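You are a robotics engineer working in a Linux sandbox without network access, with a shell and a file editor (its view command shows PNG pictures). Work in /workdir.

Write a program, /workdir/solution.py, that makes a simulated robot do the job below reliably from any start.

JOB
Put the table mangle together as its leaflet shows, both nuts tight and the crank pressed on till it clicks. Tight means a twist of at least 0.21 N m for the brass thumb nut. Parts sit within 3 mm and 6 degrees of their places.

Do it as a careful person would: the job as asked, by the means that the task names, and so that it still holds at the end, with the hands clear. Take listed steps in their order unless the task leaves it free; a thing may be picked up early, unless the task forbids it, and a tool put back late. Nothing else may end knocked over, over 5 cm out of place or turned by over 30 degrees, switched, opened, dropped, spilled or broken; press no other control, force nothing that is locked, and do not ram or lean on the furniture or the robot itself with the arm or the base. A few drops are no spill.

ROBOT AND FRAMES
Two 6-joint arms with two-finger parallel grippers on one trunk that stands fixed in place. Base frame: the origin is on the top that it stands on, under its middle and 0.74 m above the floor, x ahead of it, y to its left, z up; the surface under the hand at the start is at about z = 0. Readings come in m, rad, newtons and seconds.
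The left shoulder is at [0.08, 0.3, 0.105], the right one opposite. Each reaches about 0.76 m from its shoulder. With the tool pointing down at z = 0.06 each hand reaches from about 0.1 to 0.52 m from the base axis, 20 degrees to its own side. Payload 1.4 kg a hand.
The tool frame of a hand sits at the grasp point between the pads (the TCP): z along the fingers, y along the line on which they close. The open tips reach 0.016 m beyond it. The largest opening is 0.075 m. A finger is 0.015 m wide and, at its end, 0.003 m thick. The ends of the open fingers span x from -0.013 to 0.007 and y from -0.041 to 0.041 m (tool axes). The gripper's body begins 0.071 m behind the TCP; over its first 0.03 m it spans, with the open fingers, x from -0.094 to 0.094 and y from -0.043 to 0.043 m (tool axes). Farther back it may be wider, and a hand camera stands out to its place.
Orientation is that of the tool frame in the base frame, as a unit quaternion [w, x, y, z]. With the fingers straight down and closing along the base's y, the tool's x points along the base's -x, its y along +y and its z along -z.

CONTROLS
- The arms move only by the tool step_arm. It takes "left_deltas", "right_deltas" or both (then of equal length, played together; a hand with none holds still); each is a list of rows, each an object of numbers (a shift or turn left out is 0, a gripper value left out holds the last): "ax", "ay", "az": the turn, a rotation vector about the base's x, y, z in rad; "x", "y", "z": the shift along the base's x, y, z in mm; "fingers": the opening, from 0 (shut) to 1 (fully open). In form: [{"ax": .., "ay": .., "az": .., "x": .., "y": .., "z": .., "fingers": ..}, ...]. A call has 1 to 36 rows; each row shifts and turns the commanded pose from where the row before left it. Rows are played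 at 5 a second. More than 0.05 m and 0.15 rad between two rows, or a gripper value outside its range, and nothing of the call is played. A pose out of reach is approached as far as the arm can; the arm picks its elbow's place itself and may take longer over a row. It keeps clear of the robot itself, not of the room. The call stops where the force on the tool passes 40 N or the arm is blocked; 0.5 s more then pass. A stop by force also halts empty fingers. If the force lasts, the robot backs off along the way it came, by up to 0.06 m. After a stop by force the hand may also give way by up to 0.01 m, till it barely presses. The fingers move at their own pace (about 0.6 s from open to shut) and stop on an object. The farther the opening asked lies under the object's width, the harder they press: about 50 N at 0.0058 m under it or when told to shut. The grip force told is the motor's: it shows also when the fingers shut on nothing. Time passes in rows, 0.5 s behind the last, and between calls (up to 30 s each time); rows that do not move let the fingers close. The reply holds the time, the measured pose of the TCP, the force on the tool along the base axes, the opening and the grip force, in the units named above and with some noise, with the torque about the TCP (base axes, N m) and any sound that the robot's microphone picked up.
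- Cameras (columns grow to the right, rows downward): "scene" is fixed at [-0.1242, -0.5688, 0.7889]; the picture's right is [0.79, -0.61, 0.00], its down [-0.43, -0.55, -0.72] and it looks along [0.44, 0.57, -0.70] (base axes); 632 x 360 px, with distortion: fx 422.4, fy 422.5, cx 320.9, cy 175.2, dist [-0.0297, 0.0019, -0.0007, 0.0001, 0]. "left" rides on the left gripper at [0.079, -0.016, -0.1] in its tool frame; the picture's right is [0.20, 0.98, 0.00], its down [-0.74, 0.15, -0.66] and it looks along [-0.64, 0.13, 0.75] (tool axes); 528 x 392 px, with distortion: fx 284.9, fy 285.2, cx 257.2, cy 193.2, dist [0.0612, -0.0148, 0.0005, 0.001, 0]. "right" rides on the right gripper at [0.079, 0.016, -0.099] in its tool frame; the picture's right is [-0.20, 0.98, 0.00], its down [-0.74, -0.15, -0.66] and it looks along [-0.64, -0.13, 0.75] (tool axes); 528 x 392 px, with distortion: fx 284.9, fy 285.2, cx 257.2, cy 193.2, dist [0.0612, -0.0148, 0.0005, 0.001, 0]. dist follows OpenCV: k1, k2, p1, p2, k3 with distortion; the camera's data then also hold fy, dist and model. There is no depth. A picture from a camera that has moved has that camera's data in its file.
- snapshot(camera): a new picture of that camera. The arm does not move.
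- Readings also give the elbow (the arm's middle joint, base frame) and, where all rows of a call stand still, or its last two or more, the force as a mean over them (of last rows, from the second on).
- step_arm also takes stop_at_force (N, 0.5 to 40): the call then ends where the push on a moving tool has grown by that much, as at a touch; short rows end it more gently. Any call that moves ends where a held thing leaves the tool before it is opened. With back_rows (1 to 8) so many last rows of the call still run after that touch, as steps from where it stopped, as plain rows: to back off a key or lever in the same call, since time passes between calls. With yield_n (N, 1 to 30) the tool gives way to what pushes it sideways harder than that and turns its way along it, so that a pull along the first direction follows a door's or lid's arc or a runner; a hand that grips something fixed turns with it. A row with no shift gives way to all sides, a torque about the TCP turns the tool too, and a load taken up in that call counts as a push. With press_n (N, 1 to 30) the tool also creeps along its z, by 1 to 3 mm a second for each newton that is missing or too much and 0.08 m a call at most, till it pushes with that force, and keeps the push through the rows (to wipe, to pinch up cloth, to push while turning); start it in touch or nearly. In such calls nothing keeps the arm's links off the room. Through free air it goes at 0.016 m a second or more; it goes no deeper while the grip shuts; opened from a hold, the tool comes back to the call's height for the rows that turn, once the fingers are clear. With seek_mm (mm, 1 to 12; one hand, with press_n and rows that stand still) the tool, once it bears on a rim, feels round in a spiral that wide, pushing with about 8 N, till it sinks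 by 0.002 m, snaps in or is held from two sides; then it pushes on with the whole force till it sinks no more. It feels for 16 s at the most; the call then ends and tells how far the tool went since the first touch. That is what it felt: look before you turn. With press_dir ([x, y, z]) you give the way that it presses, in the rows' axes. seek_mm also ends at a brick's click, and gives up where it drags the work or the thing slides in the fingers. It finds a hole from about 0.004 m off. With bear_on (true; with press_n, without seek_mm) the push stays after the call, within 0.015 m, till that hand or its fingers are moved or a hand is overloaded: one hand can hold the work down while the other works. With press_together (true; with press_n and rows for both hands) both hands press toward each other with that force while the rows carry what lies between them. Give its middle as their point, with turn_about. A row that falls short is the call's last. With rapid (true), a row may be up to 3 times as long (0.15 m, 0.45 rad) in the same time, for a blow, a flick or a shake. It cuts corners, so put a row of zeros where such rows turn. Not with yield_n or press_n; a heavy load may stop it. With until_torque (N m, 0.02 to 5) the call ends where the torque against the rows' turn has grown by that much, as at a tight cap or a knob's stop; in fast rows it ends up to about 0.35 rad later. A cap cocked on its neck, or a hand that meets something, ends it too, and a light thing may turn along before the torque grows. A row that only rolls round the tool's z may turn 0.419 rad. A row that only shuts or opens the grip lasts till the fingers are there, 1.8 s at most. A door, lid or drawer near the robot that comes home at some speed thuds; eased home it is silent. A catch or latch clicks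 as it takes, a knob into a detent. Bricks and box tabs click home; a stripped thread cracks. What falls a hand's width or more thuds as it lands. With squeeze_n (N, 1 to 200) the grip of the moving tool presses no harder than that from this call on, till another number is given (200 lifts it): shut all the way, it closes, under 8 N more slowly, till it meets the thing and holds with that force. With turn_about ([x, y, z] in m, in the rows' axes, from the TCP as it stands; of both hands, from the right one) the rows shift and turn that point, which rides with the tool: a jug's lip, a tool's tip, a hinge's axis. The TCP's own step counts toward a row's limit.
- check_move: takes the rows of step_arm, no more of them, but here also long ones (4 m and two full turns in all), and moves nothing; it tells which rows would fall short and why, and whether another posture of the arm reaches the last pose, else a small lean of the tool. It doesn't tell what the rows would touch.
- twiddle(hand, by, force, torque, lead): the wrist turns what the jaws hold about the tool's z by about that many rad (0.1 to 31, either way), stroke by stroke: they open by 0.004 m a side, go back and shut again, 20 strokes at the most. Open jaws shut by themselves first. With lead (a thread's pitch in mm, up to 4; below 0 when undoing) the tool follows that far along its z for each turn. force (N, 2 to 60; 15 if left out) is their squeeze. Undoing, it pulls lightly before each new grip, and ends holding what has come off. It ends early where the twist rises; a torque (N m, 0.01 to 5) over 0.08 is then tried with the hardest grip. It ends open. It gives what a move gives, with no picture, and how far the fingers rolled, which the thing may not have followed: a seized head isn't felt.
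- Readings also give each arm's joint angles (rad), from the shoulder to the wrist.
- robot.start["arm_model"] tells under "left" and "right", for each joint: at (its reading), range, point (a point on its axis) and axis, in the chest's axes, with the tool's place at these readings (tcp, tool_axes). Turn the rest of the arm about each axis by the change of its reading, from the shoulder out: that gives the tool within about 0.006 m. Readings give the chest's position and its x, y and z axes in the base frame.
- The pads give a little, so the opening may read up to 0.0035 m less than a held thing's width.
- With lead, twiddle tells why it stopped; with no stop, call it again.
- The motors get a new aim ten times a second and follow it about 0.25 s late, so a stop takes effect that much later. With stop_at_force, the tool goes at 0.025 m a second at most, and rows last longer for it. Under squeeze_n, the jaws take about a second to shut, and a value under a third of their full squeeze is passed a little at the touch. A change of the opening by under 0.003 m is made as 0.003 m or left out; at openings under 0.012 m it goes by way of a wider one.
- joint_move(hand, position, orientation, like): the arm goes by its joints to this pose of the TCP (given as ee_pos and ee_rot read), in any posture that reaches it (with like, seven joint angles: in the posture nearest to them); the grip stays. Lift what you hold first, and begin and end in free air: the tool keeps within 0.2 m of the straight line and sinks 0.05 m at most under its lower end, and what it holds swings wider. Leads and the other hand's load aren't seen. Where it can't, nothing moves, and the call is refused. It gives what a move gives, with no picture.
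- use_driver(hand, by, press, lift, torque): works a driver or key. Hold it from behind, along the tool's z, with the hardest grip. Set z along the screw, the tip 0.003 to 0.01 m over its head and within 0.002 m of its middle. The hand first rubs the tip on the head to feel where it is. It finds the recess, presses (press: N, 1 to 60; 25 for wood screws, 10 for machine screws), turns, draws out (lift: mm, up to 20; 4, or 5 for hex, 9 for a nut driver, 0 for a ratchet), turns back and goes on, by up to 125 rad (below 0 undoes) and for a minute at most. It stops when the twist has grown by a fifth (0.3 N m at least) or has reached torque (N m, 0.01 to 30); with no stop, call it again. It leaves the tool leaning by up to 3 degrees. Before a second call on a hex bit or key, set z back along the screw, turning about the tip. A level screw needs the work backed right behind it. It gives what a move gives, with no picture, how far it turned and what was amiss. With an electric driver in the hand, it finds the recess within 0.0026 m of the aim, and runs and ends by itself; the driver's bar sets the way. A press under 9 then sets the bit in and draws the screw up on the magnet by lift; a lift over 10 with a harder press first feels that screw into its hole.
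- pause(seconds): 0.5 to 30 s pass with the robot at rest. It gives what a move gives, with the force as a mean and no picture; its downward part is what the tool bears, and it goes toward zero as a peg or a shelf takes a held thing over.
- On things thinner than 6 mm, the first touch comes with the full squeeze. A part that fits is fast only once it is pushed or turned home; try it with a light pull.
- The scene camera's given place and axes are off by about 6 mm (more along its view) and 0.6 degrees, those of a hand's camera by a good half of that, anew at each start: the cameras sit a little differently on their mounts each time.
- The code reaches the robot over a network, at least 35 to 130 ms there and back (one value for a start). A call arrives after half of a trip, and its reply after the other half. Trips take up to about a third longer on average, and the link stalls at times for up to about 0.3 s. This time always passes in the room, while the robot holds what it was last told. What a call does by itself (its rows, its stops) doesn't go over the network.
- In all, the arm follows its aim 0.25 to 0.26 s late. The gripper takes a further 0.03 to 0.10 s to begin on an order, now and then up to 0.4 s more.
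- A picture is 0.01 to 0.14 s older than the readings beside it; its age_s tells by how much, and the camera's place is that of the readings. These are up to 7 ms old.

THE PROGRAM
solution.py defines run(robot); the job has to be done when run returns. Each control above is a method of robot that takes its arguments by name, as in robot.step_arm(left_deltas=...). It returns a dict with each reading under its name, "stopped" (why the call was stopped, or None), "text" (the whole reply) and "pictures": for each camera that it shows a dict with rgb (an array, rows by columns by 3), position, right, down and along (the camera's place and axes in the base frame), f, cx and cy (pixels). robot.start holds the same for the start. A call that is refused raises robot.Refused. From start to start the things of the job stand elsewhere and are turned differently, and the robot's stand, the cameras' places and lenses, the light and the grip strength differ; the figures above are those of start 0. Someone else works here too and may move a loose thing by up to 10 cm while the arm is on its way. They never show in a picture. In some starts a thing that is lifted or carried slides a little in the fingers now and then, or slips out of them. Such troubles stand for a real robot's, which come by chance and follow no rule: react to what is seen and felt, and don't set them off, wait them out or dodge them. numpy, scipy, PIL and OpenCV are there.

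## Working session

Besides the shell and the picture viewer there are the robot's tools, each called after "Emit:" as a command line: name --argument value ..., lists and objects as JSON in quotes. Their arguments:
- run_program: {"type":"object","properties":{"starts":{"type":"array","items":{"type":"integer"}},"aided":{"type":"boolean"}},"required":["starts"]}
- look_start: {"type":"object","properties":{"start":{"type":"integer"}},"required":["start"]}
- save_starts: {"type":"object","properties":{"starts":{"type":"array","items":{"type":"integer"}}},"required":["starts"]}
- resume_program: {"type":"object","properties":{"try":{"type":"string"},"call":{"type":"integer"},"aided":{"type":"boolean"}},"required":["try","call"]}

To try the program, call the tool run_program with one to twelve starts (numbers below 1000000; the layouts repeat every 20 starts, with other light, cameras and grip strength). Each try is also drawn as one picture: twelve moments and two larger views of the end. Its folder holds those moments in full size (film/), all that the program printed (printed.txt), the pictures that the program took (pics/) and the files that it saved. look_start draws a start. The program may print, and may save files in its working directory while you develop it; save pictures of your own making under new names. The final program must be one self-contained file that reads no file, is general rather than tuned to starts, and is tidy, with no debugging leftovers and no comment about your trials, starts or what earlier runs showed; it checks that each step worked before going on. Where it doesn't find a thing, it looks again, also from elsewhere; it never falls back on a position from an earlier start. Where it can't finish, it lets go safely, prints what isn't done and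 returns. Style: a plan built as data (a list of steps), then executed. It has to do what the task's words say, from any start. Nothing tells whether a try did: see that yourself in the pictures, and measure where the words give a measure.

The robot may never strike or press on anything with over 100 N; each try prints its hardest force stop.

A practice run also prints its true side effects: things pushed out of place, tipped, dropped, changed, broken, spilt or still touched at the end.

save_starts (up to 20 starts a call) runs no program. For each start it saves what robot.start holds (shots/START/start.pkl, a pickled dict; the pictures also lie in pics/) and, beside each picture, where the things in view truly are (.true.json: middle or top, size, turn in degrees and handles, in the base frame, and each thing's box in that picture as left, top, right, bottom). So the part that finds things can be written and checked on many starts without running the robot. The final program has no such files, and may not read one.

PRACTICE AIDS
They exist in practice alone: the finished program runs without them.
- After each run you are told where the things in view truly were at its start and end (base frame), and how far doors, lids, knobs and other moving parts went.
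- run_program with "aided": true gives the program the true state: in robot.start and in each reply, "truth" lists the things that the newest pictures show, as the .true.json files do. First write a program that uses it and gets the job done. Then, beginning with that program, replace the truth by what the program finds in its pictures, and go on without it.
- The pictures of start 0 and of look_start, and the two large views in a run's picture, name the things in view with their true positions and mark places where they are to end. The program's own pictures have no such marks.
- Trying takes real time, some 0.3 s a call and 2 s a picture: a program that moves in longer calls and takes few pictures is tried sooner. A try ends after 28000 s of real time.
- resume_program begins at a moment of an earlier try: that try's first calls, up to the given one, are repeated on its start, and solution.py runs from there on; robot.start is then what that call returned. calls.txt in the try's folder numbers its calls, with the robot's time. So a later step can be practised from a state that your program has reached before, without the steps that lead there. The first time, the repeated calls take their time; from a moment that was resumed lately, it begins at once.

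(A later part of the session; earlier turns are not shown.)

```bash
cd /workdir && cat src/60_planning.py src/65_grasping.py
```

```text
# ----------------------------------------------------------------------------
# Free space, routes and viewpoints
# ----------------------------------------------------------------------------

POLE_RADIUS = 75.0
FAR = 40.0
DICE = np.random.default_rng(0)


def box_distance(points, middle, half):
    out = np.abs(points - middle) - half
    return np.linalg.norm(np.maximum(out, 0), axis=-1) + np.minimum(out.max(-1), 0)


def leeway(arm, joints, gap):
    """How far the hand is from the zones that the robot keeps it out of, and the wrist from the arm's own axis."""
    poses, balls = link_poses(np.eye(4), joints - arm.offsets), hand_balls(arm.name, round(gap))
    balls = balls[(balls[:, 3] > 7) | (np.arange(len(balls)) % 3 == 0)]
    centres = apply(poses[-1], balls[:, :3])
    feet = [box_distance(centres, (0, y, 0), (22, 82, 54)) for y in (0, -600 * SIDE[arm.name])]
    turret = box_distance(centres @ poses[0][:, :3, :3], (10, 0, 116), (37, 15, 28))
    wrist = (poses[4][:, :3, 3] * poses[0][:, :3, 0]).sum(1)
    return np.minimum((np.min([*feet, turret], 0) - balls[:, 3] - 21).min(1), wrist - 22)


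def arm_balls(arm, joints, gap, load=None):
    """Centres (for each set of joint angles) and radii of the balls that fill an arm and its load."""
    poses = link_poses(arm.parent.local, joints)
    groups = [(poses[k], balls) for k, balls in LINK_BALLS.items()] + [(poses[-1], hand_balls(arm.name, round(gap)))]
    if load is not None:
        groups.append((poses[-1], np.c_[load, np.full(len(load), 2.0)]))
    return (np.concatenate([apply(pose, balls[:, :3]) for pose, balls in groups], -2),
            np.concatenate([balls[:, 3] for _, balls in groups]))


class Space:
    """The free space of one arm among placed solids, zones to keep out of and the other arm."""

    def __init__(self, arm, placed, zones, other, other_postures):
        self.arm, self.zones = arm, zones
        points = [apply(pose, solid.surface) for solid, pose in placed]
        self.tree = cKDTree(np.vstack(points + [-1000 * Z]), balanced_tree=False, compact_nodes=False)
        centres, radii = arm_balls(other, np.atleast_2d(other_postures), other.gap)
        picks = (radii > 10) | (np.arange(len(radii)) % 6 == 0)
        bases = [apply(each.parent.local, BASE_BALLS[:, :3]) for each in (arm, other)]
        self.balls = np.vstack([*centres[:, picks], *bases])
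        self.radii = np.r_[np.tile(radii[picks] + 20, len(centres)), BASE_BALLS[:, 3] + 5, BASE_BALLS[:, 3] + 14]

    def clearance(self, joints, gap, load=None, floor=0.0):
        """The least room round the arm for each set of joint angles, up to FAR."""
        joints = np.atleast_2d(joints)
        centres, radii = arm_balls(self.arm, joints, gap, load)
        upper = len(LINK_BALLS[1])
        room = np.minimum(centres[..., 2] - floor, np.hypot(centres[..., 0], centres[..., 1]) - POLE_RADIUS)
        for zone in self.zones:
            room = np.minimum(room, zone.distance(centres))
        for group in (radii < 15, radii >= 15):
            near = self.tree.query(centres[:, group], distance_upper_bound=FAR + radii[group].max())[0]
            room[:, group] = np.minimum(room[:, group], near)
        room = np.minimum(np.minimum((room - radii).min(1), leeway(self.arm, joints, gap)), FAR)
        picks = np.flatnonzero((radii > 10) | (np.arange(len(radii)) % 6 == 0))
        picks = picks[picks >= upper + len(LINK_BALLS[2])]
        outer = centres[:, picks]
        between = cdist(outer.reshape(-1, 3), self.balls).reshape(*outer.shape[:2], len(self.balls)) - self.radii
        own = np.linalg.norm(outer[:, :, None] - centres[:, None, :upper], axis=3) - radii[:upper] - 14
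        return np.minimum(room, (np.minimum(between.min(2), own.min(2)) - radii[picks]).min(1))

    def passable(self, a, b, gap, load, margins):
        """Is the straight way between two postures clear? Near an end its own margin will do."""
        span = max(np.abs(b - a) @ LEVER, 1)
        parts = spread(0, 1, 12 / span)
        needed = np.minimum(margins[1], np.minimum(margins[0] + 0.15 * span * parts, margins[2] + 0.15 * span * (1 - parts)))
        joints = a + np.outer(parts, b - a)
        return all((self.clearance(joints[k::5], gap, load) >= needed[k::5]).all()
                   for k in (2, 0, 4, 1, 3) if k < len(parts))

    def waypoints(self, start, goal, scatter):
        """Random postures round two ends and between them, mostly higher up."""
        parts = np.clip(DICE.uniform(-0.15, 1.15, (700, 1)), 0, 1)
        lifts = DICE.uniform(0, 0.7, parts.shape) * (0, -0.7, 0, -0.6, 0, 0)
        ways = [start + parts * (goal - start) + lifts + scatter * DICE.normal(size=(len(parts), 6)) * (0.5, 1, 1, 1, 1, 1)]
        for tool in link_poses(self.arm.parent.local, np.array([start, goal]))[-1]:
            steps = [30 * Z, 60 * Z, 100 * Z, *DICE.normal(40 * Z, 45, (50, 3))]
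            ways.append(self.arm.solve(np.array([shift(*step) @ tool for step in steps])))
        ways = np.vstack(ways)
        return ways[self.arm.room(ways) > 0.04]

    def route(self, start, goal, gap, load, margin):
        """Postures to pass through on a clear way, or None."""
        first, last = np.minimum(self.clearance(np.array([start, goal]), gap, load) - 1, margin)
        if self.passable(start, goal, gap, load, (first, margin, last)):
            return [goal]
        ways = self.waypoints(start, goal, DICE.uniform(0.2, 0.4))
        rooms = np.concatenate([self.clearance(batch, gap, load) for batch in np.array_split(ways, 8)])
        ways, rooms = np.vstack([start, goal, ways[rooms > margin + 2]]), np.r_[FAR, FAR, rooms[rooms > margin + 2]]

        @lru_cache(maxsize=None)
        def clear(a, b):
            return self.passable(ways[a], ways[b], gap, load, (first if a == 0 else margin, margin, last if b == 1 else margin))

        costs = cdist(ways * LEVER, ways * LEVER, "cityblock") ** 1.6 * (1 + 20 / rooms + 20 / rooms[:, None])
        for _ in range(150):
            before, chain = dijkstra(costs, indices=0, return_predecessors=True)[1], [1]
            while chain[0] > 0:
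                chain.insert(0, before[chain[0]])
            if chain[0] < 0:
                break
            blocked = [(a, b) for a, b in zip(chain, chain[1:]) if not clear(a, b)]
            if not blocked:
                for index in range(len(chain) - 2, 0, -1):
                    if clear(chain[index - 1], chain[index + 1]):
                        del chain[index]
                return list(ways[chain[1:]])
            for a, b in blocked:
                costs[a] *= np.where(np.abs(ways - ways[b]) @ LEVER < 150, 1.5, 1)
                costs[a, b] = 0
        return None


def joint_path(arm, start, postures, pace=1.0):
    """Joint angles row by row through the postures, easing in and out."""
    points = np.array([start, *postures])
    fine = np.vstack([np.linspace(a, b, 40, endpoint=False) for a, b in zip(points, points[1:])] + [points[-1:]])
    tools = link_poses(arm.parent.local, fine)[-1]
    steps = np.array([apart(a, b) for a, b in zip(tools, tools[1:])]) / (36 * pace, 0.11 * pace)
    effort = np.r_[0, np.cumsum(np.maximum(steps.max(1), np.abs(np.diff(fine, axis=0)).max(1) / (0.14 * pace)) + 1e-9)]
    count = int(math.ceil(effort[-1])) + 2
    speeds = np.minimum(1, np.minimum(np.arange(count) + 0.6, np.arange(count)[::-1] + 0.4) / 1.6)
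    marks = np.cumsum(speeds) / speeds.sum() * effort[-1]
    return np.stack([np.interp(marks, effort, column) for column in fine.T], 1)


def viewpoints(arm, target, distances):
    """Joint angles from which the camera sees a point just beyond the fingertips, or beside them."""
    rays = [(unit([0, -0.2, 1]), 15), (unit([-0.6, -0.3, 1]), 40), (unit([0.6, -0.3, 1]), 40)]
    rolls = np.array([turn(Z, roll) @ turn(unit(np.cross(ray, Z)), math.acos(ray[2]))
                      for ray, step in rays for roll in np.arange(0, 360, step) * DEG]) @ inverse(arm.camera.local)
    eyes = np.array([shift(*target) @ turn(Z, bearing) @ turn(Y, (90 + dip) * DEG) @ shift(z=-distance)
                     for bearing in np.arange(0, 360, 15) * DEG for dip in (12, 25, 40, 55, 70) for distance in distances])
    joints = arm.solve(eyes[:, None] @ rolls)
    return joints[(arm.room(joints) > 0.08) & (np.abs(joints[..., 0]) < 2.1)]


@lru_cache(maxsize=None)
def open_sight(hand):
    """On a grid of directions from the camera: which of them pass the open fingers and the palm."""
    flat = np.stack(np.meshgrid(np.arange(-45, 46), np.arange(-33, 34), indexing="ij"), -1).reshape(-1, 2) / 50
    back = inverse(camera_mount(hand))
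    depth = cast_all([(fingers_solid(FULL_GAP), back), (OWN_PALM, back)], unit(np.c_[flat, np.ones(len(flat))]))[0]
    passing = np.isinf(depth).reshape(91, 67).astype(np.uint8)
    return cv2.erode(passing, np.ones((7, 7)), borderType=cv2.BORDER_CONSTANT, borderValue=0).astype(bool)


def unhidden(hand, seen):
    """Which points, in the camera's frame, show well inside the picture and beside the fingers."""
    cells = np.clip(np.round(50 * seen[..., :2] / np.maximum(seen[..., 2:], 1)) + (45, 33), 0, (90, 66)).astype(int)
    return open_sight(hand)[cells[..., 0], cells[..., 1]] & (seen[..., 2] > 40)


def sharpness(doubt, marks, eyes, shown):
    """How well a body's marks would be known after seeing those that show from each eye, on a log scale."""
    slopes = np.array([np.c_[np.eye(3), np.cross(np.eye(3), mark).T] for mark in marks])
    squares = slopes.swapaxes(1, 2) @ slopes
    rays = marks - eyes[:, None]
    weights = shown / (0.2 + (0.005 * np.linalg.norm(rays, axis=2)) ** 2) / 2
    along = np.einsum("mna,nai->mni", unit(rays), slopes)
    information = np.einsum("mn,nij->mij", weights, squares) - (along * weights[..., None]).swapaxes(1, 2) @ along
    left = np.linalg.inv(np.eye(6) + doubt @ information) @ doubt
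    return -0.5 * np.log(np.einsum("mij,ji->m", left, squares.mean(0)))


# ----------------------------------------------------------------------------
# Kinds of parts, their seats in the frame, and the choice of grasps
# ----------------------------------------------------------------------------

PAD = 8.0
LIFT = 40.0
OPENING = 15.0
UNFIT = 99.0

# The pads close along `line` on `width`, at the distance `back` before `centre` as the tool comes. In a pinch
# that `swivels` the part can turn between the pads.
Pinch = namedtuple("Pinch", "centre line width cost back swivels", defaults=(0.0, 0.0, False))
Grasp = namedtuple("Grasp", "tool width cost swivels")
Hold = namedtuple("Hold", "cost arm grasp pose joints attitude", defaults=(0,))


class Kind:
    """A sort of part: its shape, the turns that leave it alike, how it can lie and where it can be pinched."""

    def __init__(self, name, solid, colour, pinches, ups=(Z,), axis=Z, order=1, flips=False, squeeze=25.0, weight=0.2):
        self.name, self.solid, self.colour, self.squeeze, self.weight = name, solid, colour, squeeze, weight
        self.axis, self.order, self.flips, self.middle = axis, order, flips, solid.surface.mean(0)
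        self.size = solid.extents.max()
        self.ends = [np.eye(4), shift(*self.middle) @ turn(X, math.pi) @ shift(*-self.middle)][:1 + flips]
        self.alike = np.array([end @ turn(axis, 2 * math.pi * k / order) for end in self.ends for k in range(order)])
        self.load = thinned(solid.surface, max(5.0, self.size / 24))
        self.rests = [self.resting(unit(up)) for up in ups]
        self.grasps = [grasp for pinch in pinches for grasp in self.grasps_for(pinch)]
        self.tools = np.array([grasp.tool for grasp in self.grasps])

    def resting(self, up):
        """The pose in which the part lies on the origin with one of its directions pointing up."""
        pose = turn(unit(np.cross(up, Z)) if abs(up[2]) < 1 else X, math.acos(up[2])) @ shift(*-self.middle)
        return shift(z=-apply(pose, self.solid.surface)[:, 2].min()) @ pose

    def headings(self, rest, step):
        """The turns about the vertical that give unlike poses of a lying part."""
        upright = abs((rest[:3, :3] @ self.axis)[2]) > 0.99
        return np.arange(0, 360 / (self.order if upright else 1), step) * DEG

    def tilt_step(self, pinch):
        return 5 if pinch.swivels else 15 if self.axis[1] else 7.5 if self.size < 100 else 5

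    def grasps_for(self, pinch):
        balls, ahead = hand_balls("left", pinch.width + 8), across(pinch.line)[0]
        for side in BOTH:
            level = shift(*pinch.centre)
            level[:3, :3] = np.array([np.cross(side * pinch.line, ahead), side * pinch.line, ahead]).T
            for tilt in np.arange(0, 360, self.tilt_step(pinch)) * DEG:
                tool = level @ turn(Y, tilt) @ shift(z=-PAD - pinch.back)
                if (self.solid.distance(apply(tool, balls[:, :3])) - balls[:, 3]).min() > 2:
                    yield Grasp(tool, pinch.width, pinch.cost, pinch.swivels)

    def nearest(self, pose, like):
        """Of the poses that are as good as `pose`, the one that is nearest to `like`."""
        pose = min(pose @ self.alike, key=lambda other: apart(other, like)[1])
        if self.order > 2:
            u, v = across(self.axis)
            seen = pose[:3, :3].T @ like[:3, :3]
            return pose @ turn(self.axis, math.atan2(v @ seen @ u - u @ seen @ v, u @ seen @ u + v @ seen @ v))
        return pose


def roller_kind(name, solid, colour, weight):
    return Kind(name, solid, colour, [Pinch((0, 0, 0), X, 44)], axis=Y, order=24, squeeze=200, weight=weight)


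def slider_kind(name, solid, colour, top, middle, ups, weight):
    pinches = [Pinch((0, 0, top), Y, 15), Pinch((0, 0, middle), Y, 15, 0.25, 6), Pinch((0, 0, middle), X, 27, 0.25, 6)]
    return Kind(name, solid, colour, pinches, ups, order=2, weight=weight)


FRAMES = Kind("frame", FRAME, "green", [], order=2)
LADEN_RESTS = Kind("roller rest", LADEN_REST, "wood", [])
BEARINGS = slider_kind("bearing", BEARING, "metal", 20.5, 11, (Z, Y, X, -Z), 0.6)
BLOCKS = slider_kind("pressure block", BLOCK, "cream", 24, 16, (Z, Y, X), 0.2)
SPRINGS = Kind("spring", SPRING, "red", [Pinch((0, 0, 17), Y, 16.3), Pinch((0, 0, 14), Y, 16.3, 0.2, 5)], (Z, X),
               order=24, flips=True)
NUTS = Kind("nut", NUT, "metal", [Pinch((0, 0, 14.5), Y, 28), Pinch((0, 0, 11), Y, 28, 0.25, 3),
                                  Pinch((0, 0, 7), Y, 28, 0.3)], (Z, -Z, X, (0.65, 0, 0.76)), order=24)
WOOD_ROLLERS = roller_kind("wooden roller", WOOD_ROLLER, "wood", 4.0)
RUBBER_ROLLERS = roller_kind("rubber roller", RUBBER_ROLLER, "blue", 5.5)
BEAMS = Kind("top beam", BEAM, "green", [Pinch((0, y, z), X, width, cost + abs(y) / 150) for y in (-20, 0, 20)
                                         for z, width, cost in ((21, 13.6, 0), (10.5, 60, 0.05))],
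             order=2, squeeze=200, weight=4.0)
BOARDS = Kind("feed board", BOARD, "wood", [Pinch((19.25, y, z), X, 11.5, abs(y) / 300 + (z - 20) / 30)
                                            for y in (-50, -25, 0, 25, 50) for z in (20, 24)], squeeze=200, weight=0.7)
CRANKS = Kind("crank", CRANK, "green", [Pinch(HANDLE, X, 22, 0, 1, True), Pinch((0, -7, 0), X, 22, 0.1, 1),
                                        Pinch((32, -19.6, 0), Y, 8.8, 0.1, 1)], (Z, -Z), squeeze=200, weight=0.8)
ROLLERS = (WOOD_ROLLERS, RUBBER_ROLLERS)


class Part(Body):
    """One of the mangle's parts: loose on the table, in a hand or in a seat of the frame."""

    def __init__(self, kind):
        super().__init__(kind.name, kind.solid, np.eye(4))
        self.kind, self.seat, self.setbacks = kind, None, np.zeros((2, len(kind.grasps)))
        self.tries, self.in_the_open, self.upset = 0, False, False

    @property
    def middle(self):
        return apply(self.placed(), self.kind.middle)

    def wobble(self, sigma):
        """The covariance of errors along and about the parent's axes, turning about the pads or the middle."""
        back = inverse(self.local)
        pivot = apply(back, PAD * Z) if isinstance(self.parent, Arm) else self.kind.middle
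        carry = np.kron(np.eye(2), back[:3, :3])
        carry[:3, 3:] = np.cross(pivot, back[:3, :3].T).T
        return carry @ np.diag(sigma ** 2) @ carry.T

    def straying(self):
        """The covariance of a move that the part may have made unnoticed."""
        if isinstance(self.parent, Arm):
            return self.wobble(sigmas((4, 0.3, 4), (0.6, 9, 0.6)))
        if self.seat is not None:
            return self.wobble(sigmas(1 + 5 * np.abs(self.seat.out), (3, 3, 1)))
        return self.wobble(sigmas((5, 5, 0.05), (0.02, 0.02, min(10.0, 400 / self.kind.size))))


# A seat is a pose in the frame. The part goes in against `out`, in one of the `attitudes`. Along that way it
# waits at `hover`, meets the frame at `entry`, is safely in from `enough` on and is let go at `release`.
@dataclass(eq=False)
class Seat:
    pose: np.ndarray
    attitudes: list
    out: np.ndarray
    hover: float
    entry: float
    enough: float
    release: float
    play: float


# A way of holding a part as it goes in, and the shifts that the hand has to make once it is in.
Attitude = namedtuple("Attitude", "pose cost onward", defaults=((),))

BEARING_Z, WOOD_Z, RUBBER_Z, BLOCK_Z, THREAD_Z, TIGHT_Z = 34.0, 58.0, 102.0, 102.0, 171.5, 165.0


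def seat_at(pose, heights, leans=(0,), lean_axis=Y, play=1.1):
    attitudes = [Attitude(pose @ turn(unit(lean_axis), lean * DEG), 0.05 * abs(lean)) for lean in leans]
    return Seat(pose, attitudes, Z, *np.array(heights) - pose[2, 3], play)


def bearing_seat(side):
    return seat_at(shift(0, side * POST_Y, BEARING_Z), POST_TOP + np.array([40, 0, -4, -8]))


def roller_seat(z):
    return seat_at(shift(z=z), (STUD_TOP + 25, POST_TOP + 22, z + 4, z), play=2.0)


def block_seat(side):
    return seat_at(shift(0, side * POST_Y, BLOCK_Z), POST_TOP + np.array([40, 0, -5, -11]))


def spring_seat(side):
    return seat_at(shift(0, side * POST_Y, BLOCK_Z + 26.5), BLOCK_Z + np.array([62, 38, 33, 27.5]))


def nut_seat(side):
    return seat_at(shift(-side * STUD_X, side * POST_Y, THREAD_Z), STUD_TOP + np.array([12, 0, -3, -6]), play=0.6)


def board_seat(side):
    pose = turn(Z, (1 - side) * math.pi / 2) @ shift(PIN_X + 4, 0, SHELF_TOP)
    return seat_at(pose, PIN_TOP + np.array([13, 1, -4, -9]), (0, 2, 4, 6, 8))


def beam_seat():
    return seat_at(shift(z=PILLAR_TOP), STUD_TOP + np.array([8, 0, -3, -24]), range(0, -13, -2), (-STUD_X, POST_Y, 0))


def crank_seat():
    """The crank goes on with its arm about level, and is then let down by its handle till it hangs."""
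    hanging, attitudes = shift(0, -146, RUBBER_Z) @ turn(Y, math.pi / 2), []
    for angle in np.array([-105, -90, -75, -60, 60, 75, 90, 105]) * DEG:
        arc = [apply(hanging @ turn(Y, part * angle), HANDLE) for part in np.linspace(1, 0, 5)]
        attitudes.append(Attitude(hanging @ turn(Y, angle), 0.3 * abs(abs(angle) - math.pi / 2), arc[1:] - arc[0]))
    return Seat(hanging, attitudes, -Y, 30, 16, 8, 2, 0.8)


def strain(joints, room, tools):
    """The cost of a posture that is near the joints' limits or has the tool far from upright."""
    leaning = np.arccos(np.clip(-tools[..., 2, 2], -1, 1))
    cost = 1.2 * np.clip(1 - room / 0.22, 0, 1) ** 2 + 0.15 * leaning ** 2 + 0.03 * np.abs(joints[..., 4:]).sum(-1)
    return np.where(room > 0.045, cost + 0.3, UNFIT)


def holds(space, kind, grasps, pose, way, floor=0.0, opening=OPENING):
    """For each of some grasps, by their numbers, the best hold for moving a part from a pose by each shift of a way."""
    arm, poses, numbers = space.arm, pose @ kind.alike, list(grasps)
    tools = poses[:, None] @ np.array([grasp.tool for grasp in grasps.values()]).reshape(-1, 4, 4)
    joints = np.array([arm.solve(shift(*step) @ tools) for step in way])
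    costs = strain(joints[0], arm.room(joints).min(0), tools)
    costs[np.abs(np.nan_to_num(joints[0] - joints[-1])).max(-1) > 1.0] = UNFIT
    found = {}
    for column in np.flatnonzero((costs < UNFIT).any(0)):
        grasp = grasps[numbers[column]]
        rows = [row for row in np.argsort(costs[:, column])[:12] if costs[row, column] < UNFIT]
        gap = min(grasp.width + opening, FULL_GAP)
        clear = space.clearance(joints[:, rows, column].reshape(-1, 6), gap, floor=floor).reshape(len(way), -1).min(0)
        total = np.where(clear > 0.3, costs[rows, column] + 0.4 * np.clip(1 - clear / 4, 0, 1) ** 2 + grasp.cost, UNFIT)
        if total.min() < UNFIT:
            row = rows[total.argmin()]
            found[numbers[column]] = Hold(total.min(), arm, grasp, poses[row], joints[:, row, column])
    return found


def bottom(kind, pose):
    return apply(pose, kind.solid.surface)[:, 2].min()


def lifting_holds(space, kind, grasps, pose):
    return holds(space, kind, grasps, pose, [0 * Z, LIFT * Z], bottom(kind, pose))


def seating_holds(space, kind, grasps, frame, seat):
    found = {}
    for attitude, (pose, cost, onward) in enumerate(seat.attitudes):
        way = [seat.release * seat.out, *onward, seat.entry * seat.out, seat.hover * seat.out]
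        fitting = {index: grasp for index, grasp in grasps.items() if grasp.swivels or not len(onward)}
        for index, hold in holds(space, kind, fitting, frame @ pose, way @ frame[:3, :3].T, opening=6).items():
            if index not in found or hold.cost + cost < found[index].cost:
                found[index] = hold._replace(cost=hold.cost + cost, attitude=attitude)
    return found


def hold_costs(kind, found):
    return np.array([found[index].cost if index in found else UNFIT for index in range(len(kind.grasps))])


def rough_costs(arm, kind, rest, spots):
    """For a part lying at each spot: the cost of each grasp, going by the arm's joints and the table alone."""
    costs = np.full((len(spots), len(kind.grasps)), UNFIT)
    for index, grasp in enumerate(kind.grasps):
        tools, balls = rest @ kind.alike @ grasp.tool, hand_balls(arm.name, grasp.width + OPENING)
        tools = tools[(apply(tools, balls[:, :3])[..., 2] - balls[:, 3]).min(1) > 0.3]
        if len(tools):
            tools = spots[:, None] @ tools
            joints = np.array([arm.solve(shift(z=up) @ tools) for up in (0, LIFT)])
            costs[:, index] = strain(joints[0], arm.room(joints).min(0), tools).min(1) + grasp.cost
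    return costs


def cheapest_chain(first, between, last, most=3):
    """The cheapest sequence of grasps, and of the resting places between them, from costs by grasp."""
    reach, trail, best = first, [], (UNFIT, [], [])
    for _ in range(most + 1):
        total = reach + last
        if total.min() < best[0]:
            grasps, places = [total.argmin()], []
            for put_with, taken_at in trail[::-1]:
                places.insert(0, taken_at[grasps[0]])
                grasps.insert(0, put_with[places[0]])
            best = total.min(), grasps, places
        if not len(between):
            break
        down = reach + between
        up = down.min(1)[:, None] + between
        trail.append((down.argmin(1), up.argmin(0)))
        reach = up.min(0)
    return best
```

```bash
cd /workdir && cat src/80_handling.py
```

```text
# ----------------------------------------------------------------------------
# Handling parts
# ----------------------------------------------------------------------------

SLIDING = sigmas((1.5, 0.1, 1.5), (0.2, 2.5, 0.2))
RETREAT = shift(z=-45)
# A feed board with one end on the roller rest's lugs leaves room for a hand that comes in low.
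RAMP, RAMP_Y = shift(z=22.7) @ turn(X, -9.6 * DEG), 40.3
Errand = namedtuple("Errand", "part seat hand index")
PECKS = [(0, 0), (0, 0), (1, 0), (-1, 0), (0, 1), (0, -1), (1, 1), (-1, -1), (1, -1), (-1, 1)]


def seated_doubt(seat):
    return sigmas(0.7 + 2.8 * np.abs(seat.out), (2, 2 + 6 * abs(seat.out[1]), 2))


def sits(part, seat):
    """Is a part as near to its seat as the eye can tell? It cannot be too deep, and a crank may swing."""
    home = part.kind.nearest(seat.pose, part.local)
    off = apply(part.local, part.kind.middle) - apply(home, part.kind.middle)
    if part.kind is CRANKS:
        return (part.local - home)[:3, 3] @ seat.out < 9 and part.local[1, 1] > math.cos(12 * DEG)
    return off @ seat.out < 3.2 and np.linalg.norm(np.cross(off, seat.out)) < 3.2 and apart(part.local, home)[1] < 6.5 * DEG


class Fitter(Finder):
    """Picks parts up, passes them on and puts them into their seats."""

    def __init__(self, robot, kinds):
        super().__init__(robot, kinds)
        self.errand, self.uneven = None, []

    def pick(self, part, hold):
        arm, grasp, kind = hold.arm, hold.grasp, part.kind
        self.park(self.other(arm))
        self.travel(arm, hold.joints[-1], grasp.width + OPENING)

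        def tool(height):
            return shift(z=height) @ kind.nearest(part.placed(), hold.pose) @ grasp.tool

        arm.escape = arm.placed()
        for height in (22, 3, 0):
            seen = self.look(arm, part)
            distance, angle = apart(tool(0), hold.pose @ grasp.tool)
            if (not seen and height > 0) or distance > 10 or angle > 15 * DEG:
                raise Trouble(f"the {part.name} is not where it was")
            self.straight(arm, tool(height))
        if self.settle(arm, tool(0), 0.7) > 3:
            raise Trouble(f"the fingers do not get round the {part.name}")
        part.in_the_open = False
        part.local = kind.nearest(part.placed(), hold.pose)
        self.grip(arm, part, grasp)
        self.shift_weight(arm, kind.weight)
        self.straight(arm, shift(z=LIFT) @ arm.placed(), 5)
        arm.escape = None
        self.check_load(arm)

    def grip(self, arm, part, grasp):
        """Shut the fingers on a part, which turns and moves into the middle between the pads."""
        self.set_fingers(arm, 0, squeeze_n=part.kind.squeeze)
        if not -4.5 < arm.gap - grasp.width < 2.5:
            self.set_fingers(arm, max(arm.gap + 6, grasp.width + OPENING))
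            raise Trouble(f"the fingers did not close on the {part.name} as they should")
        off = as_motion(relative(arm, part) @ grasp.tool) * (1, 0, 1, 0, 1, 0)
        self.suppose(part, arm, motion(off) @ inverse(grasp.tool), sigmas((1.5, 0.25, 1.5), (0.6, 3, 0.6)))
        arm.load, arm.grasp, part.upset = part, grasp, False

    def shift_weight(self, arm, weight):
        """Take a load's weight on or off, without moving the tool."""
        point, change = apply(arm.load.local, arm.load.kind.middle), weight - arm.weight
        arm.bear(weight, point)
        if abs(change) > 1:
            leads = np.outer(np.linspace(-0.75, 0, 4), arm.lead(arm.joints, change * Z, point))
            self.play(arm, [arm.joints] * 4, free=False, leads=leads)

    def check_load(self, arm):
        if arm.gap < arm.grasp.width - 5:
            raise Dropped(f"the {arm.load.name} has slipped out")
        self.belief.widen(arm.load, arm.load.wobble(SLIDING))
        self.look(arm, arm.load)

    def release(self, arm, parent, pose, sigma, opening=7):
        self.shift_weight(arm, 0)
        part, arm.load = arm.load, None
        self.set_fingers(arm, arm.gap + opening)
        self.suppose(part, parent, pose, sigma)

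    def seating(self, hold, seat, distance):
        """The tool's pose that has the held part at a distance from its seat, leaning no more than it must."""
        arm, frame = hold.arm, self.frame.placed()
        chosen, most, onward = seat.attitudes[hold.attitude]
        grip = inverse(frame @ chosen) @ hold.pose
        grip = arm.load.kind.nearest(np.eye(4), grip) @ inverse(arm.load.local)
        ahead = frame @ shift(*distance * seat.out)
        for pose, cost, _ in seat.attitudes:
            if cost < most and not len(onward):
                joints = arm.solve(ahead @ pose @ grip)
                if arm.room(joints) > 0.025 and self.space(arm).clearance(joints, arm.gap) > 1.5:
                    return ahead @ pose @ grip
        return ahead @ chosen @ grip

    def work_in(self, arm, tool, out):
        """Push the tool toward a pose, circling once if it sticks; tells how far it is still short of it."""
        u, v = across(out)
        self.straight(arm, tool, 2, free=False)
        self.note('work', arm, tool)
        if (arm.placed() - tool)[:3, 3] @ out > 3:
            angles = np.linspace(0, 4 * math.pi, 17)[1:]
            steps = [3.5 * math.sin(angle / 4) * (math.cos(angle) * u + math.sin(angle) * v) for angle in angles]
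            self.play(arm, arm.solve(np.array([shift(*step) @ tool for step in steps])), free=False)
            self.note('work', arm, tool)
        return (arm.placed() - tool)[:3, 3] @ out

    def enter(self, hold, seat):
        """Bring the held part into its seat; returns the arms that have it in sight."""
        arm, part, out = hold.arm, hold.arm.load, self.frame.placed()[:3, :3] @ seat.out
        self.travel(arm, arm.solve(self.seating(hold, seat, seat.hover)))
        arm.escape = arm.placed()
        self.check_load(arm)
        high = min(seat.entry + 12, seat.hover)
        self.straight(arm, self.seating(hold, seat, high))
        self.look(arm, part)
        tools = [self.seating(hold, seat, distance) for distance in spread(seat.release, seat.hover, 35)]
        onward = [shift(*self.frame.placed()[:3, :3] @ step) @ tools[0] for step in seat.attitudes[hold.attitude].onward]
        coming = arm.solve(np.array([*tools, *onward, *(tool @ RETREAT for tool in onward[-1:])]))
        coming = coming[np.isfinite(coming).all(1)]
        watchers = [arm, self.other(arm)] if self.view(self.other(arm), part, coming=coming) else [arm]
        bumps = 0
        for aside in PECKS:
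            if arm.room(arm.solve(self.seating(hold, seat, seat.entry))) < 0.01:
                raise Trouble(f"the {part.name} has turned too far in the fingers")
            for distance in (high, seat.entry + 5):
                self.straight(arm, self.seating(hold, seat, distance))
                for watcher in watchers:
                    self.look(watcher, part)
            offset = shift(*seat.play * np.dot(aside, across(out)))
            above = offset @ self.seating(hold, seat, seat.entry + 3)
            self.straight(arm, above)
            self.settle(arm, above, 0.7, 3, out)
            self.note('above', arm, above)
            if (arm.placed() - above)[:3, 3] @ out > 6:
                bumps += 1
                if bumps > 1:
                    break
                self.belief.widen(part, part.straying())
                continue
            for distance in spread(seat.entry - 6, min(seat.release, seat.entry - 6), 12):
                short = self.work_in(arm, offset @ self.seating(hold, seat, distance), out)
                if short > 3:
                    break
            if distance + short < seat.enough + 1:
                return watchers
            self.belief.widen(part, part.wobble(SLIDING))
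        raise Trouble(f"the {part.name} does not go in")

    def let_down(self, arm, seat):
        """Lower a crank that is on its shaft by the handle, which turns between the pads, till it hangs."""
        frame, start = self.frame.placed(), arm.placed()
        angle = as_motion(inverse(seat.pose) @ relative(self.frame, arm.load))[4]
        arc = np.array([apply(frame @ seat.pose @ turn(Y, step), HANDLE) for step in spread(angle, 0, 4 * DEG)])
        tools = np.array([shift(*step) @ start for step in arc - arc[0] + 2 * frame[:3, 1]])
        self.set_fingers(arm, 0, squeeze_n=6)
        self.play(arm, arm.solve(tools), free=False)
        self.note('down', arm, tools[-1])

    def insert(self, hold, seat):
        """Put the held part into its seat and let go; tells whether it was then seen."""
        arm, part = hold.arm, hold.arm.load
        self.clicks = 0
        watchers = self.enter(hold, seat)
        for watcher in watchers:
            self.look(watcher, part)
        self.save_rel('in', part)
        if len(seat.attitudes[hold.attitude].onward):
            self.let_down(arm, seat)
            away = arm.placed() @ RETREAT
        else:
            away = self.seating(hold, seat, max(seat.hover, seat.release + 30))
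            away = away if arm.room(arm.solve(away)) > 0.02 else self.seating(hold, seat, seat.hover)
        self.release(arm, self.frame, part.kind.nearest(seat.pose, relative(self.frame, part)), seated_doubt(seat))
        part.seat = seat
        self.straight(arm, away)
        arm.escape = None
        return any([self.look(watcher, part) for watcher in watchers])

    def confirm(self, part, seen):
        """Make sure by eye that a part sits in its seat; one that does not counts as loose again."""
        seat, taken, amiss = part.seat, {hand: [] for hand in SIDE}, []
        nearer = self.nearer_arm(apply(self.frame.placed(), seat.pose[:3, 3]) - 0.5 * self.frame.local[:3, 3])
        for arm in (None, nearer, self.other(nearer), nearer, self.other(nearer)):
            if arm is not None:
                self.suppose(part, self.frame, part.kind.nearest(seat.pose, part.local), seated_doubt(seat))
                self.park(self.other(arm))
                seen = self.inspect(arm, part, taken[arm.name])
                taken[arm.name].append(arm.joints)
            self.save_rel('seat %s' % seen, part)
            if seen and sits(part, seat):
                self.suppose(part, self.frame, part.kind.nearest(seat.pose, part.local), sigmas(0.7, 1))
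                return
            if seen:
                amiss.append(part.placed())
            if len(amiss) == 3:
                break
        part.seat, part.upset = None, True
        self.suppose(part, None, amiss[-1] if amiss else part.placed(), sigmas(2, 3))
        if not amiss:
            self.miss(part)
        raise Trouble(f"the {part.name} does not sit in its place")

    def put_down(self, arm, hold):
        part = arm.load

        def tool(height):
            return shift(z=height) @ hold.pose @ inverse(part.local)

        self.travel(arm, arm.solve(tool(LIFT)))
        arm.escape = arm.placed()
        self.check_load(arm)
        self.straight(arm, tool(10))
        self.settle(arm, tool(8), 0.8, 3)
        self.straight(arm, tool(-2), 2, free=False)
        if (arm.placed() - tool(0))[2, 3] > 5.5:
            self.uneven.append(apply(hold.pose, part.kind.middle)[:2])
            raise Trouble(f"there is something under the {part.name}")
        self.release(arm, None, hold.pose, sigmas((1.5, 1.5, 0.4), (0.2, 0.2, 2)), 12)
        self.straight(arm, shift(z=LIFT) @ arm.placed())
        arm.escape, part.in_the_open = None, True
        self.look(arm, part)

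    def holder(self, part):
        """The number of the arm that holds a part and that of the grasp most like the present one, or None."""
        for hand, arm in enumerate(self.arms.values()):
            if arm.load is part:
                gaps = np.array([apart(tool, inverse(part.local)) for tool in part.kind.tools])
                return hand, int((gaps @ (1, 40)).argmin())
        return None

    def plan_moves(self, part, seat):
        """The first pair of holds on a part's cheapest way to its seat, and whether that pair gets it there."""
        kind, count, held = part.kind, len(part.kind.grasps), self.holder(part)
        spaces = [self.space(arm, (part,), parked=True) for arm in self.arms.values()]
        grasps = [dict(enumerate(kind.grasps)) for _ in spaces]
        hemmed = [grasp._replace(cost=grasp.cost + 2.5 * grasp.swivels) for grasp in kind.grasps]
        handy = dict(enumerate(kind.grasps if part.in_the_open else hemmed))
        picks = [{} if held else lifting_holds(space, kind, handy, part.placed()) for space in spaces]
        if held:
            picks[held[0]][held[1]] = Hold(0.0, part.parent, None, None, None)
            grasps[held[0]][held[1]] = part.parent.grasp._replace(tool=inverse(part.local))
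        places = [seating_holds(space, kind, each, self.frame.placed(), seat) for space, each in zip(spaces, grasps)]
        first, last = (np.concatenate([hold_costs(kind, found) for found in ends]) + part.setbacks.ravel()
                       for ends in (picks, places))
        cost, chain, stops = cheapest_chain(first, [], last)
        if cost > (UNFIT - 1 if kind in ROLLERS else 1.5):
            poses, between = self.resting_places(part, spaces[0])
            checked = {}
            while True:
                cost, chain, stops = cheapest_chain(first, between, last)
                open_ends = {(stop, link // count) for k, stop in enumerate(stops) for link in chain[k:k + 2]} - set(checked)
                if not open_ends:
                    break
                for stop, hand in open_ends:
                    row = between[stop, hand * count:(hand + 1) * count]
                    likely = {index: grasps[hand][index] for index in np.flatnonzero(row < UNFIT)}
                    checked[stop, hand] = lifting_holds(spaces[hand], kind, likely, poses[stop])
                    row[:] = np.maximum(row, hold_costs(kind, checked[stop, hand]))
        if cost >= UNFIT:
            self.errand = Errand(part, seat, *held) if held else None
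            raise Trouble(f"no way to bring the {part.name} to its place")
        hand, index = divmod(chain[0], count)
        self.planned(cost, chain, stops, count, stops and poses, picks[hand][index], places[chain[-1] // count][chain[-1] % count])
        self.errand = Errand(part, seat, hand, index)
        return picks[hand][index], (checked[stops[0], hand] if stops else places[hand])[index], not stops

    def resting_places(self, part, space):
        """Poses in which a part can be put down to be taken anew, and the rough cost of each grasp there."""
        kind, poses, costs = part.kind, [], []
        for rest, spots in self.roller_places(kind) if kind in ROLLERS else self.flat_places(part, space):
            spots = spots[cdist(spots[:, :2, 3], [(np.inf, np.inf), *self.uneven]).min(1) > 30]
            poses += list(spots @ rest)
            detours = np.linalg.norm(spots[:, :3, 3] - part.middle, axis=1, keepdims=True) / 3000
            costs.append(detours + np.hstack([rough_costs(arm, kind, rest, spots) for arm in self.arms.values()]))
        return poses, np.vstack(costs)

    def roller_places(self, kind):
        free = [pose @ shift(z=-22) for pose in self.cradles() if not self.clashes(kind, pose)]
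        yield kind.rests[0], np.reshape(free, (-1, 4, 4))

    def flat_places(self, part, space):
        """For each way that a part can lie: level poses on the table, the roller rest or the frame with room for it."""
        kind, frame, rest = part.kind, self.frame.placed(), self.rest.placed()
        points = [point for point in self.ground.spots() if np.linalg.norm(point - frame[:3, 3]) < 520]
        points += [apply(frame, BASE_TOP * Z), *(apply(rest, (0, y, 6)) for y in (-60, 0, 60) if self.rest in self.things)]
        upright = part.parent is None and kind.rests[0][2, :3] @ part.placed()[2, :3] > 0.9
        for lie in kind.rests[:1 if upright else 3]:
            spots = np.array([shift(*point) @ turn(Z, angle) for point in points for angle in kind.headings(lie, 22.5)])
            load = apply(spots @ lie, kind.load)
            free = space.tree.query(load + 22 * Z, distance_upper_bound=30)[0].min(1) > 18
            if kind.size > 50:
                free &= (self.ground.flat_at(load) | (spots[:, 2, 3:] > 1)).all(1)
            yield lie, spots[free]
        if kind is BOARDS and self.rest in self.things:
            spots = np.array([rest @ turn(Z, end) @ shift(side * CRADLE_X, -RAMP_Y) for end in (0, math.pi) for side in BOTH])
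            yield from [(RAMP @ turn(Z, angle), spots) for angle in (0, math.pi)]

    def bring(self, part, seat):
        """Get a part into a hand that can put it into its seat; returns the hold there."""
        if self.holder(part) is None:
            self.locate(part)
        for _ in range(10):
            pick, place, final = self.plan_moves(part, seat)
            if pick.arm.load is None:
                self.pick(part, pick)
            elif final:
                return place
            else:
                self.put_down(pick.arm, place)
                self.errand = None
        raise Trouble("too many moves")

    def fit(self, kind, seat):
        """Put a part of a kind into a seat."""
        def fitness(part):
            span = np.linalg.norm(part.middle - apply(self.frame.placed(), seat.pose[:3, 3]))
            return part.seat is not seat, self.holder(part) is None, part.tries // 2, part not in self.things, span

        part = min((part for part in self.parts if part.kind is kind and part.seat in (None, seat)), key=fitness)
        part.tries += 1
        self.confirm(part, part.seat is None and self.insert(self.bring(part, seat), seat))
        self.errand = None

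    def recover(self, dropped):
        """After a trouble: take stock of what the hands hold, and back them out into free air."""
        for arm in self.arms.values():
            part = arm.load
            if part is not None and (dropped or arm.gap < arm.grasp.width - 5):
                arm.load = None
                arm.bear(0.0, np.zeros(3))
                self.lose(part)
                self.set_fingers(arm, arm.grasp.width + 6)
            if arm.escape is not None:
                escape, arm.escape = arm.escape, None
                if arm.load is None and arm.gap > 3:
                    self.set_fingers(arm, arm.gap + 5)
                self.straight(arm, escape, free=False)
            self.unwedge(arm)
        if self.errand is not None:
            part, _, hand, index = self.errand
            gaps = np.array([apart(tool, part.kind.tools[index]) for tool in part.kind.tools])
            part.setbacks[hand] += 0.35 * np.exp(-gaps @ (0.1, 5))
            part.upset |= part.parent is None
            if self.holder(part) and part.setbacks[hand, index] > 0.6:
                self.set_aside(part.parent)

    def unwedge(self, arm):
        """Raise a hand that has no room to move off in."""
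        space, raised = self.space(arm), shift(z=25) @ arm.placed()
        if space.clearance(arm.joints, arm.gap, arm.burden) < 2 and arm.room(arm.solve(raised)) > 0.02:
            before, after = space.clearance(np.array([arm.joints, arm.solve(raised)]), arm.gap)
            if after >= min(before, 5):
                self.straight(arm, raised, 4, free=False)

    def lose(self, part):
        """A part has fallen: into its seat if it was right over it, else to somewhere below."""
        pose, seat = relative(self.frame, part), self.errand.seat
        if np.linalg.norm(np.cross((pose - seat.pose)[:3, 3], seat.out)) < 8:
            self.suppose(part, self.frame, part.kind.nearest(seat.pose, pose), seated_doubt(seat))
            part.seat = seat
        else:
            self.suppose(part, None, part.placed(), sigmas(20, 20))
            self.miss(part)

    def set_aside(self, arm):
        """Put down what a hand holds wherever there is room, if need be from just above."""
        part, (hand, index) = arm.load, self.holder(arm.load)
        space, grasps = self.space(arm), {index: arm.grasp._replace(tool=inverse(part.local))}
        poses, costs = self.resting_places(part, space)
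        stops = np.argsort(costs[:, hand * len(part.kind.grasps) + index], kind="stable")
        for height, stop in product((0, 8, 20), [*stops[:25], *DICE.permutation(stops)[:60]]):
            for hold in lifting_holds(space, part.kind, grasps, shift(z=height) @ poses[stop]).values():
                self.put_down(arm, hold)
                part.upset = True
                return
        raise Trouble(f"no room to put the {part.name} down")

    def withdraw(self):
        """Empty the hands and take them away from the work."""
        for arm in self.arms.values():
            if arm.load is not None:
                self.set_aside(arm)
        for arm in self.arms.values():
            with suppress(Blocked):
                self.park(arm)
        for arm in self.arms.values():
            self.park(arm)
```

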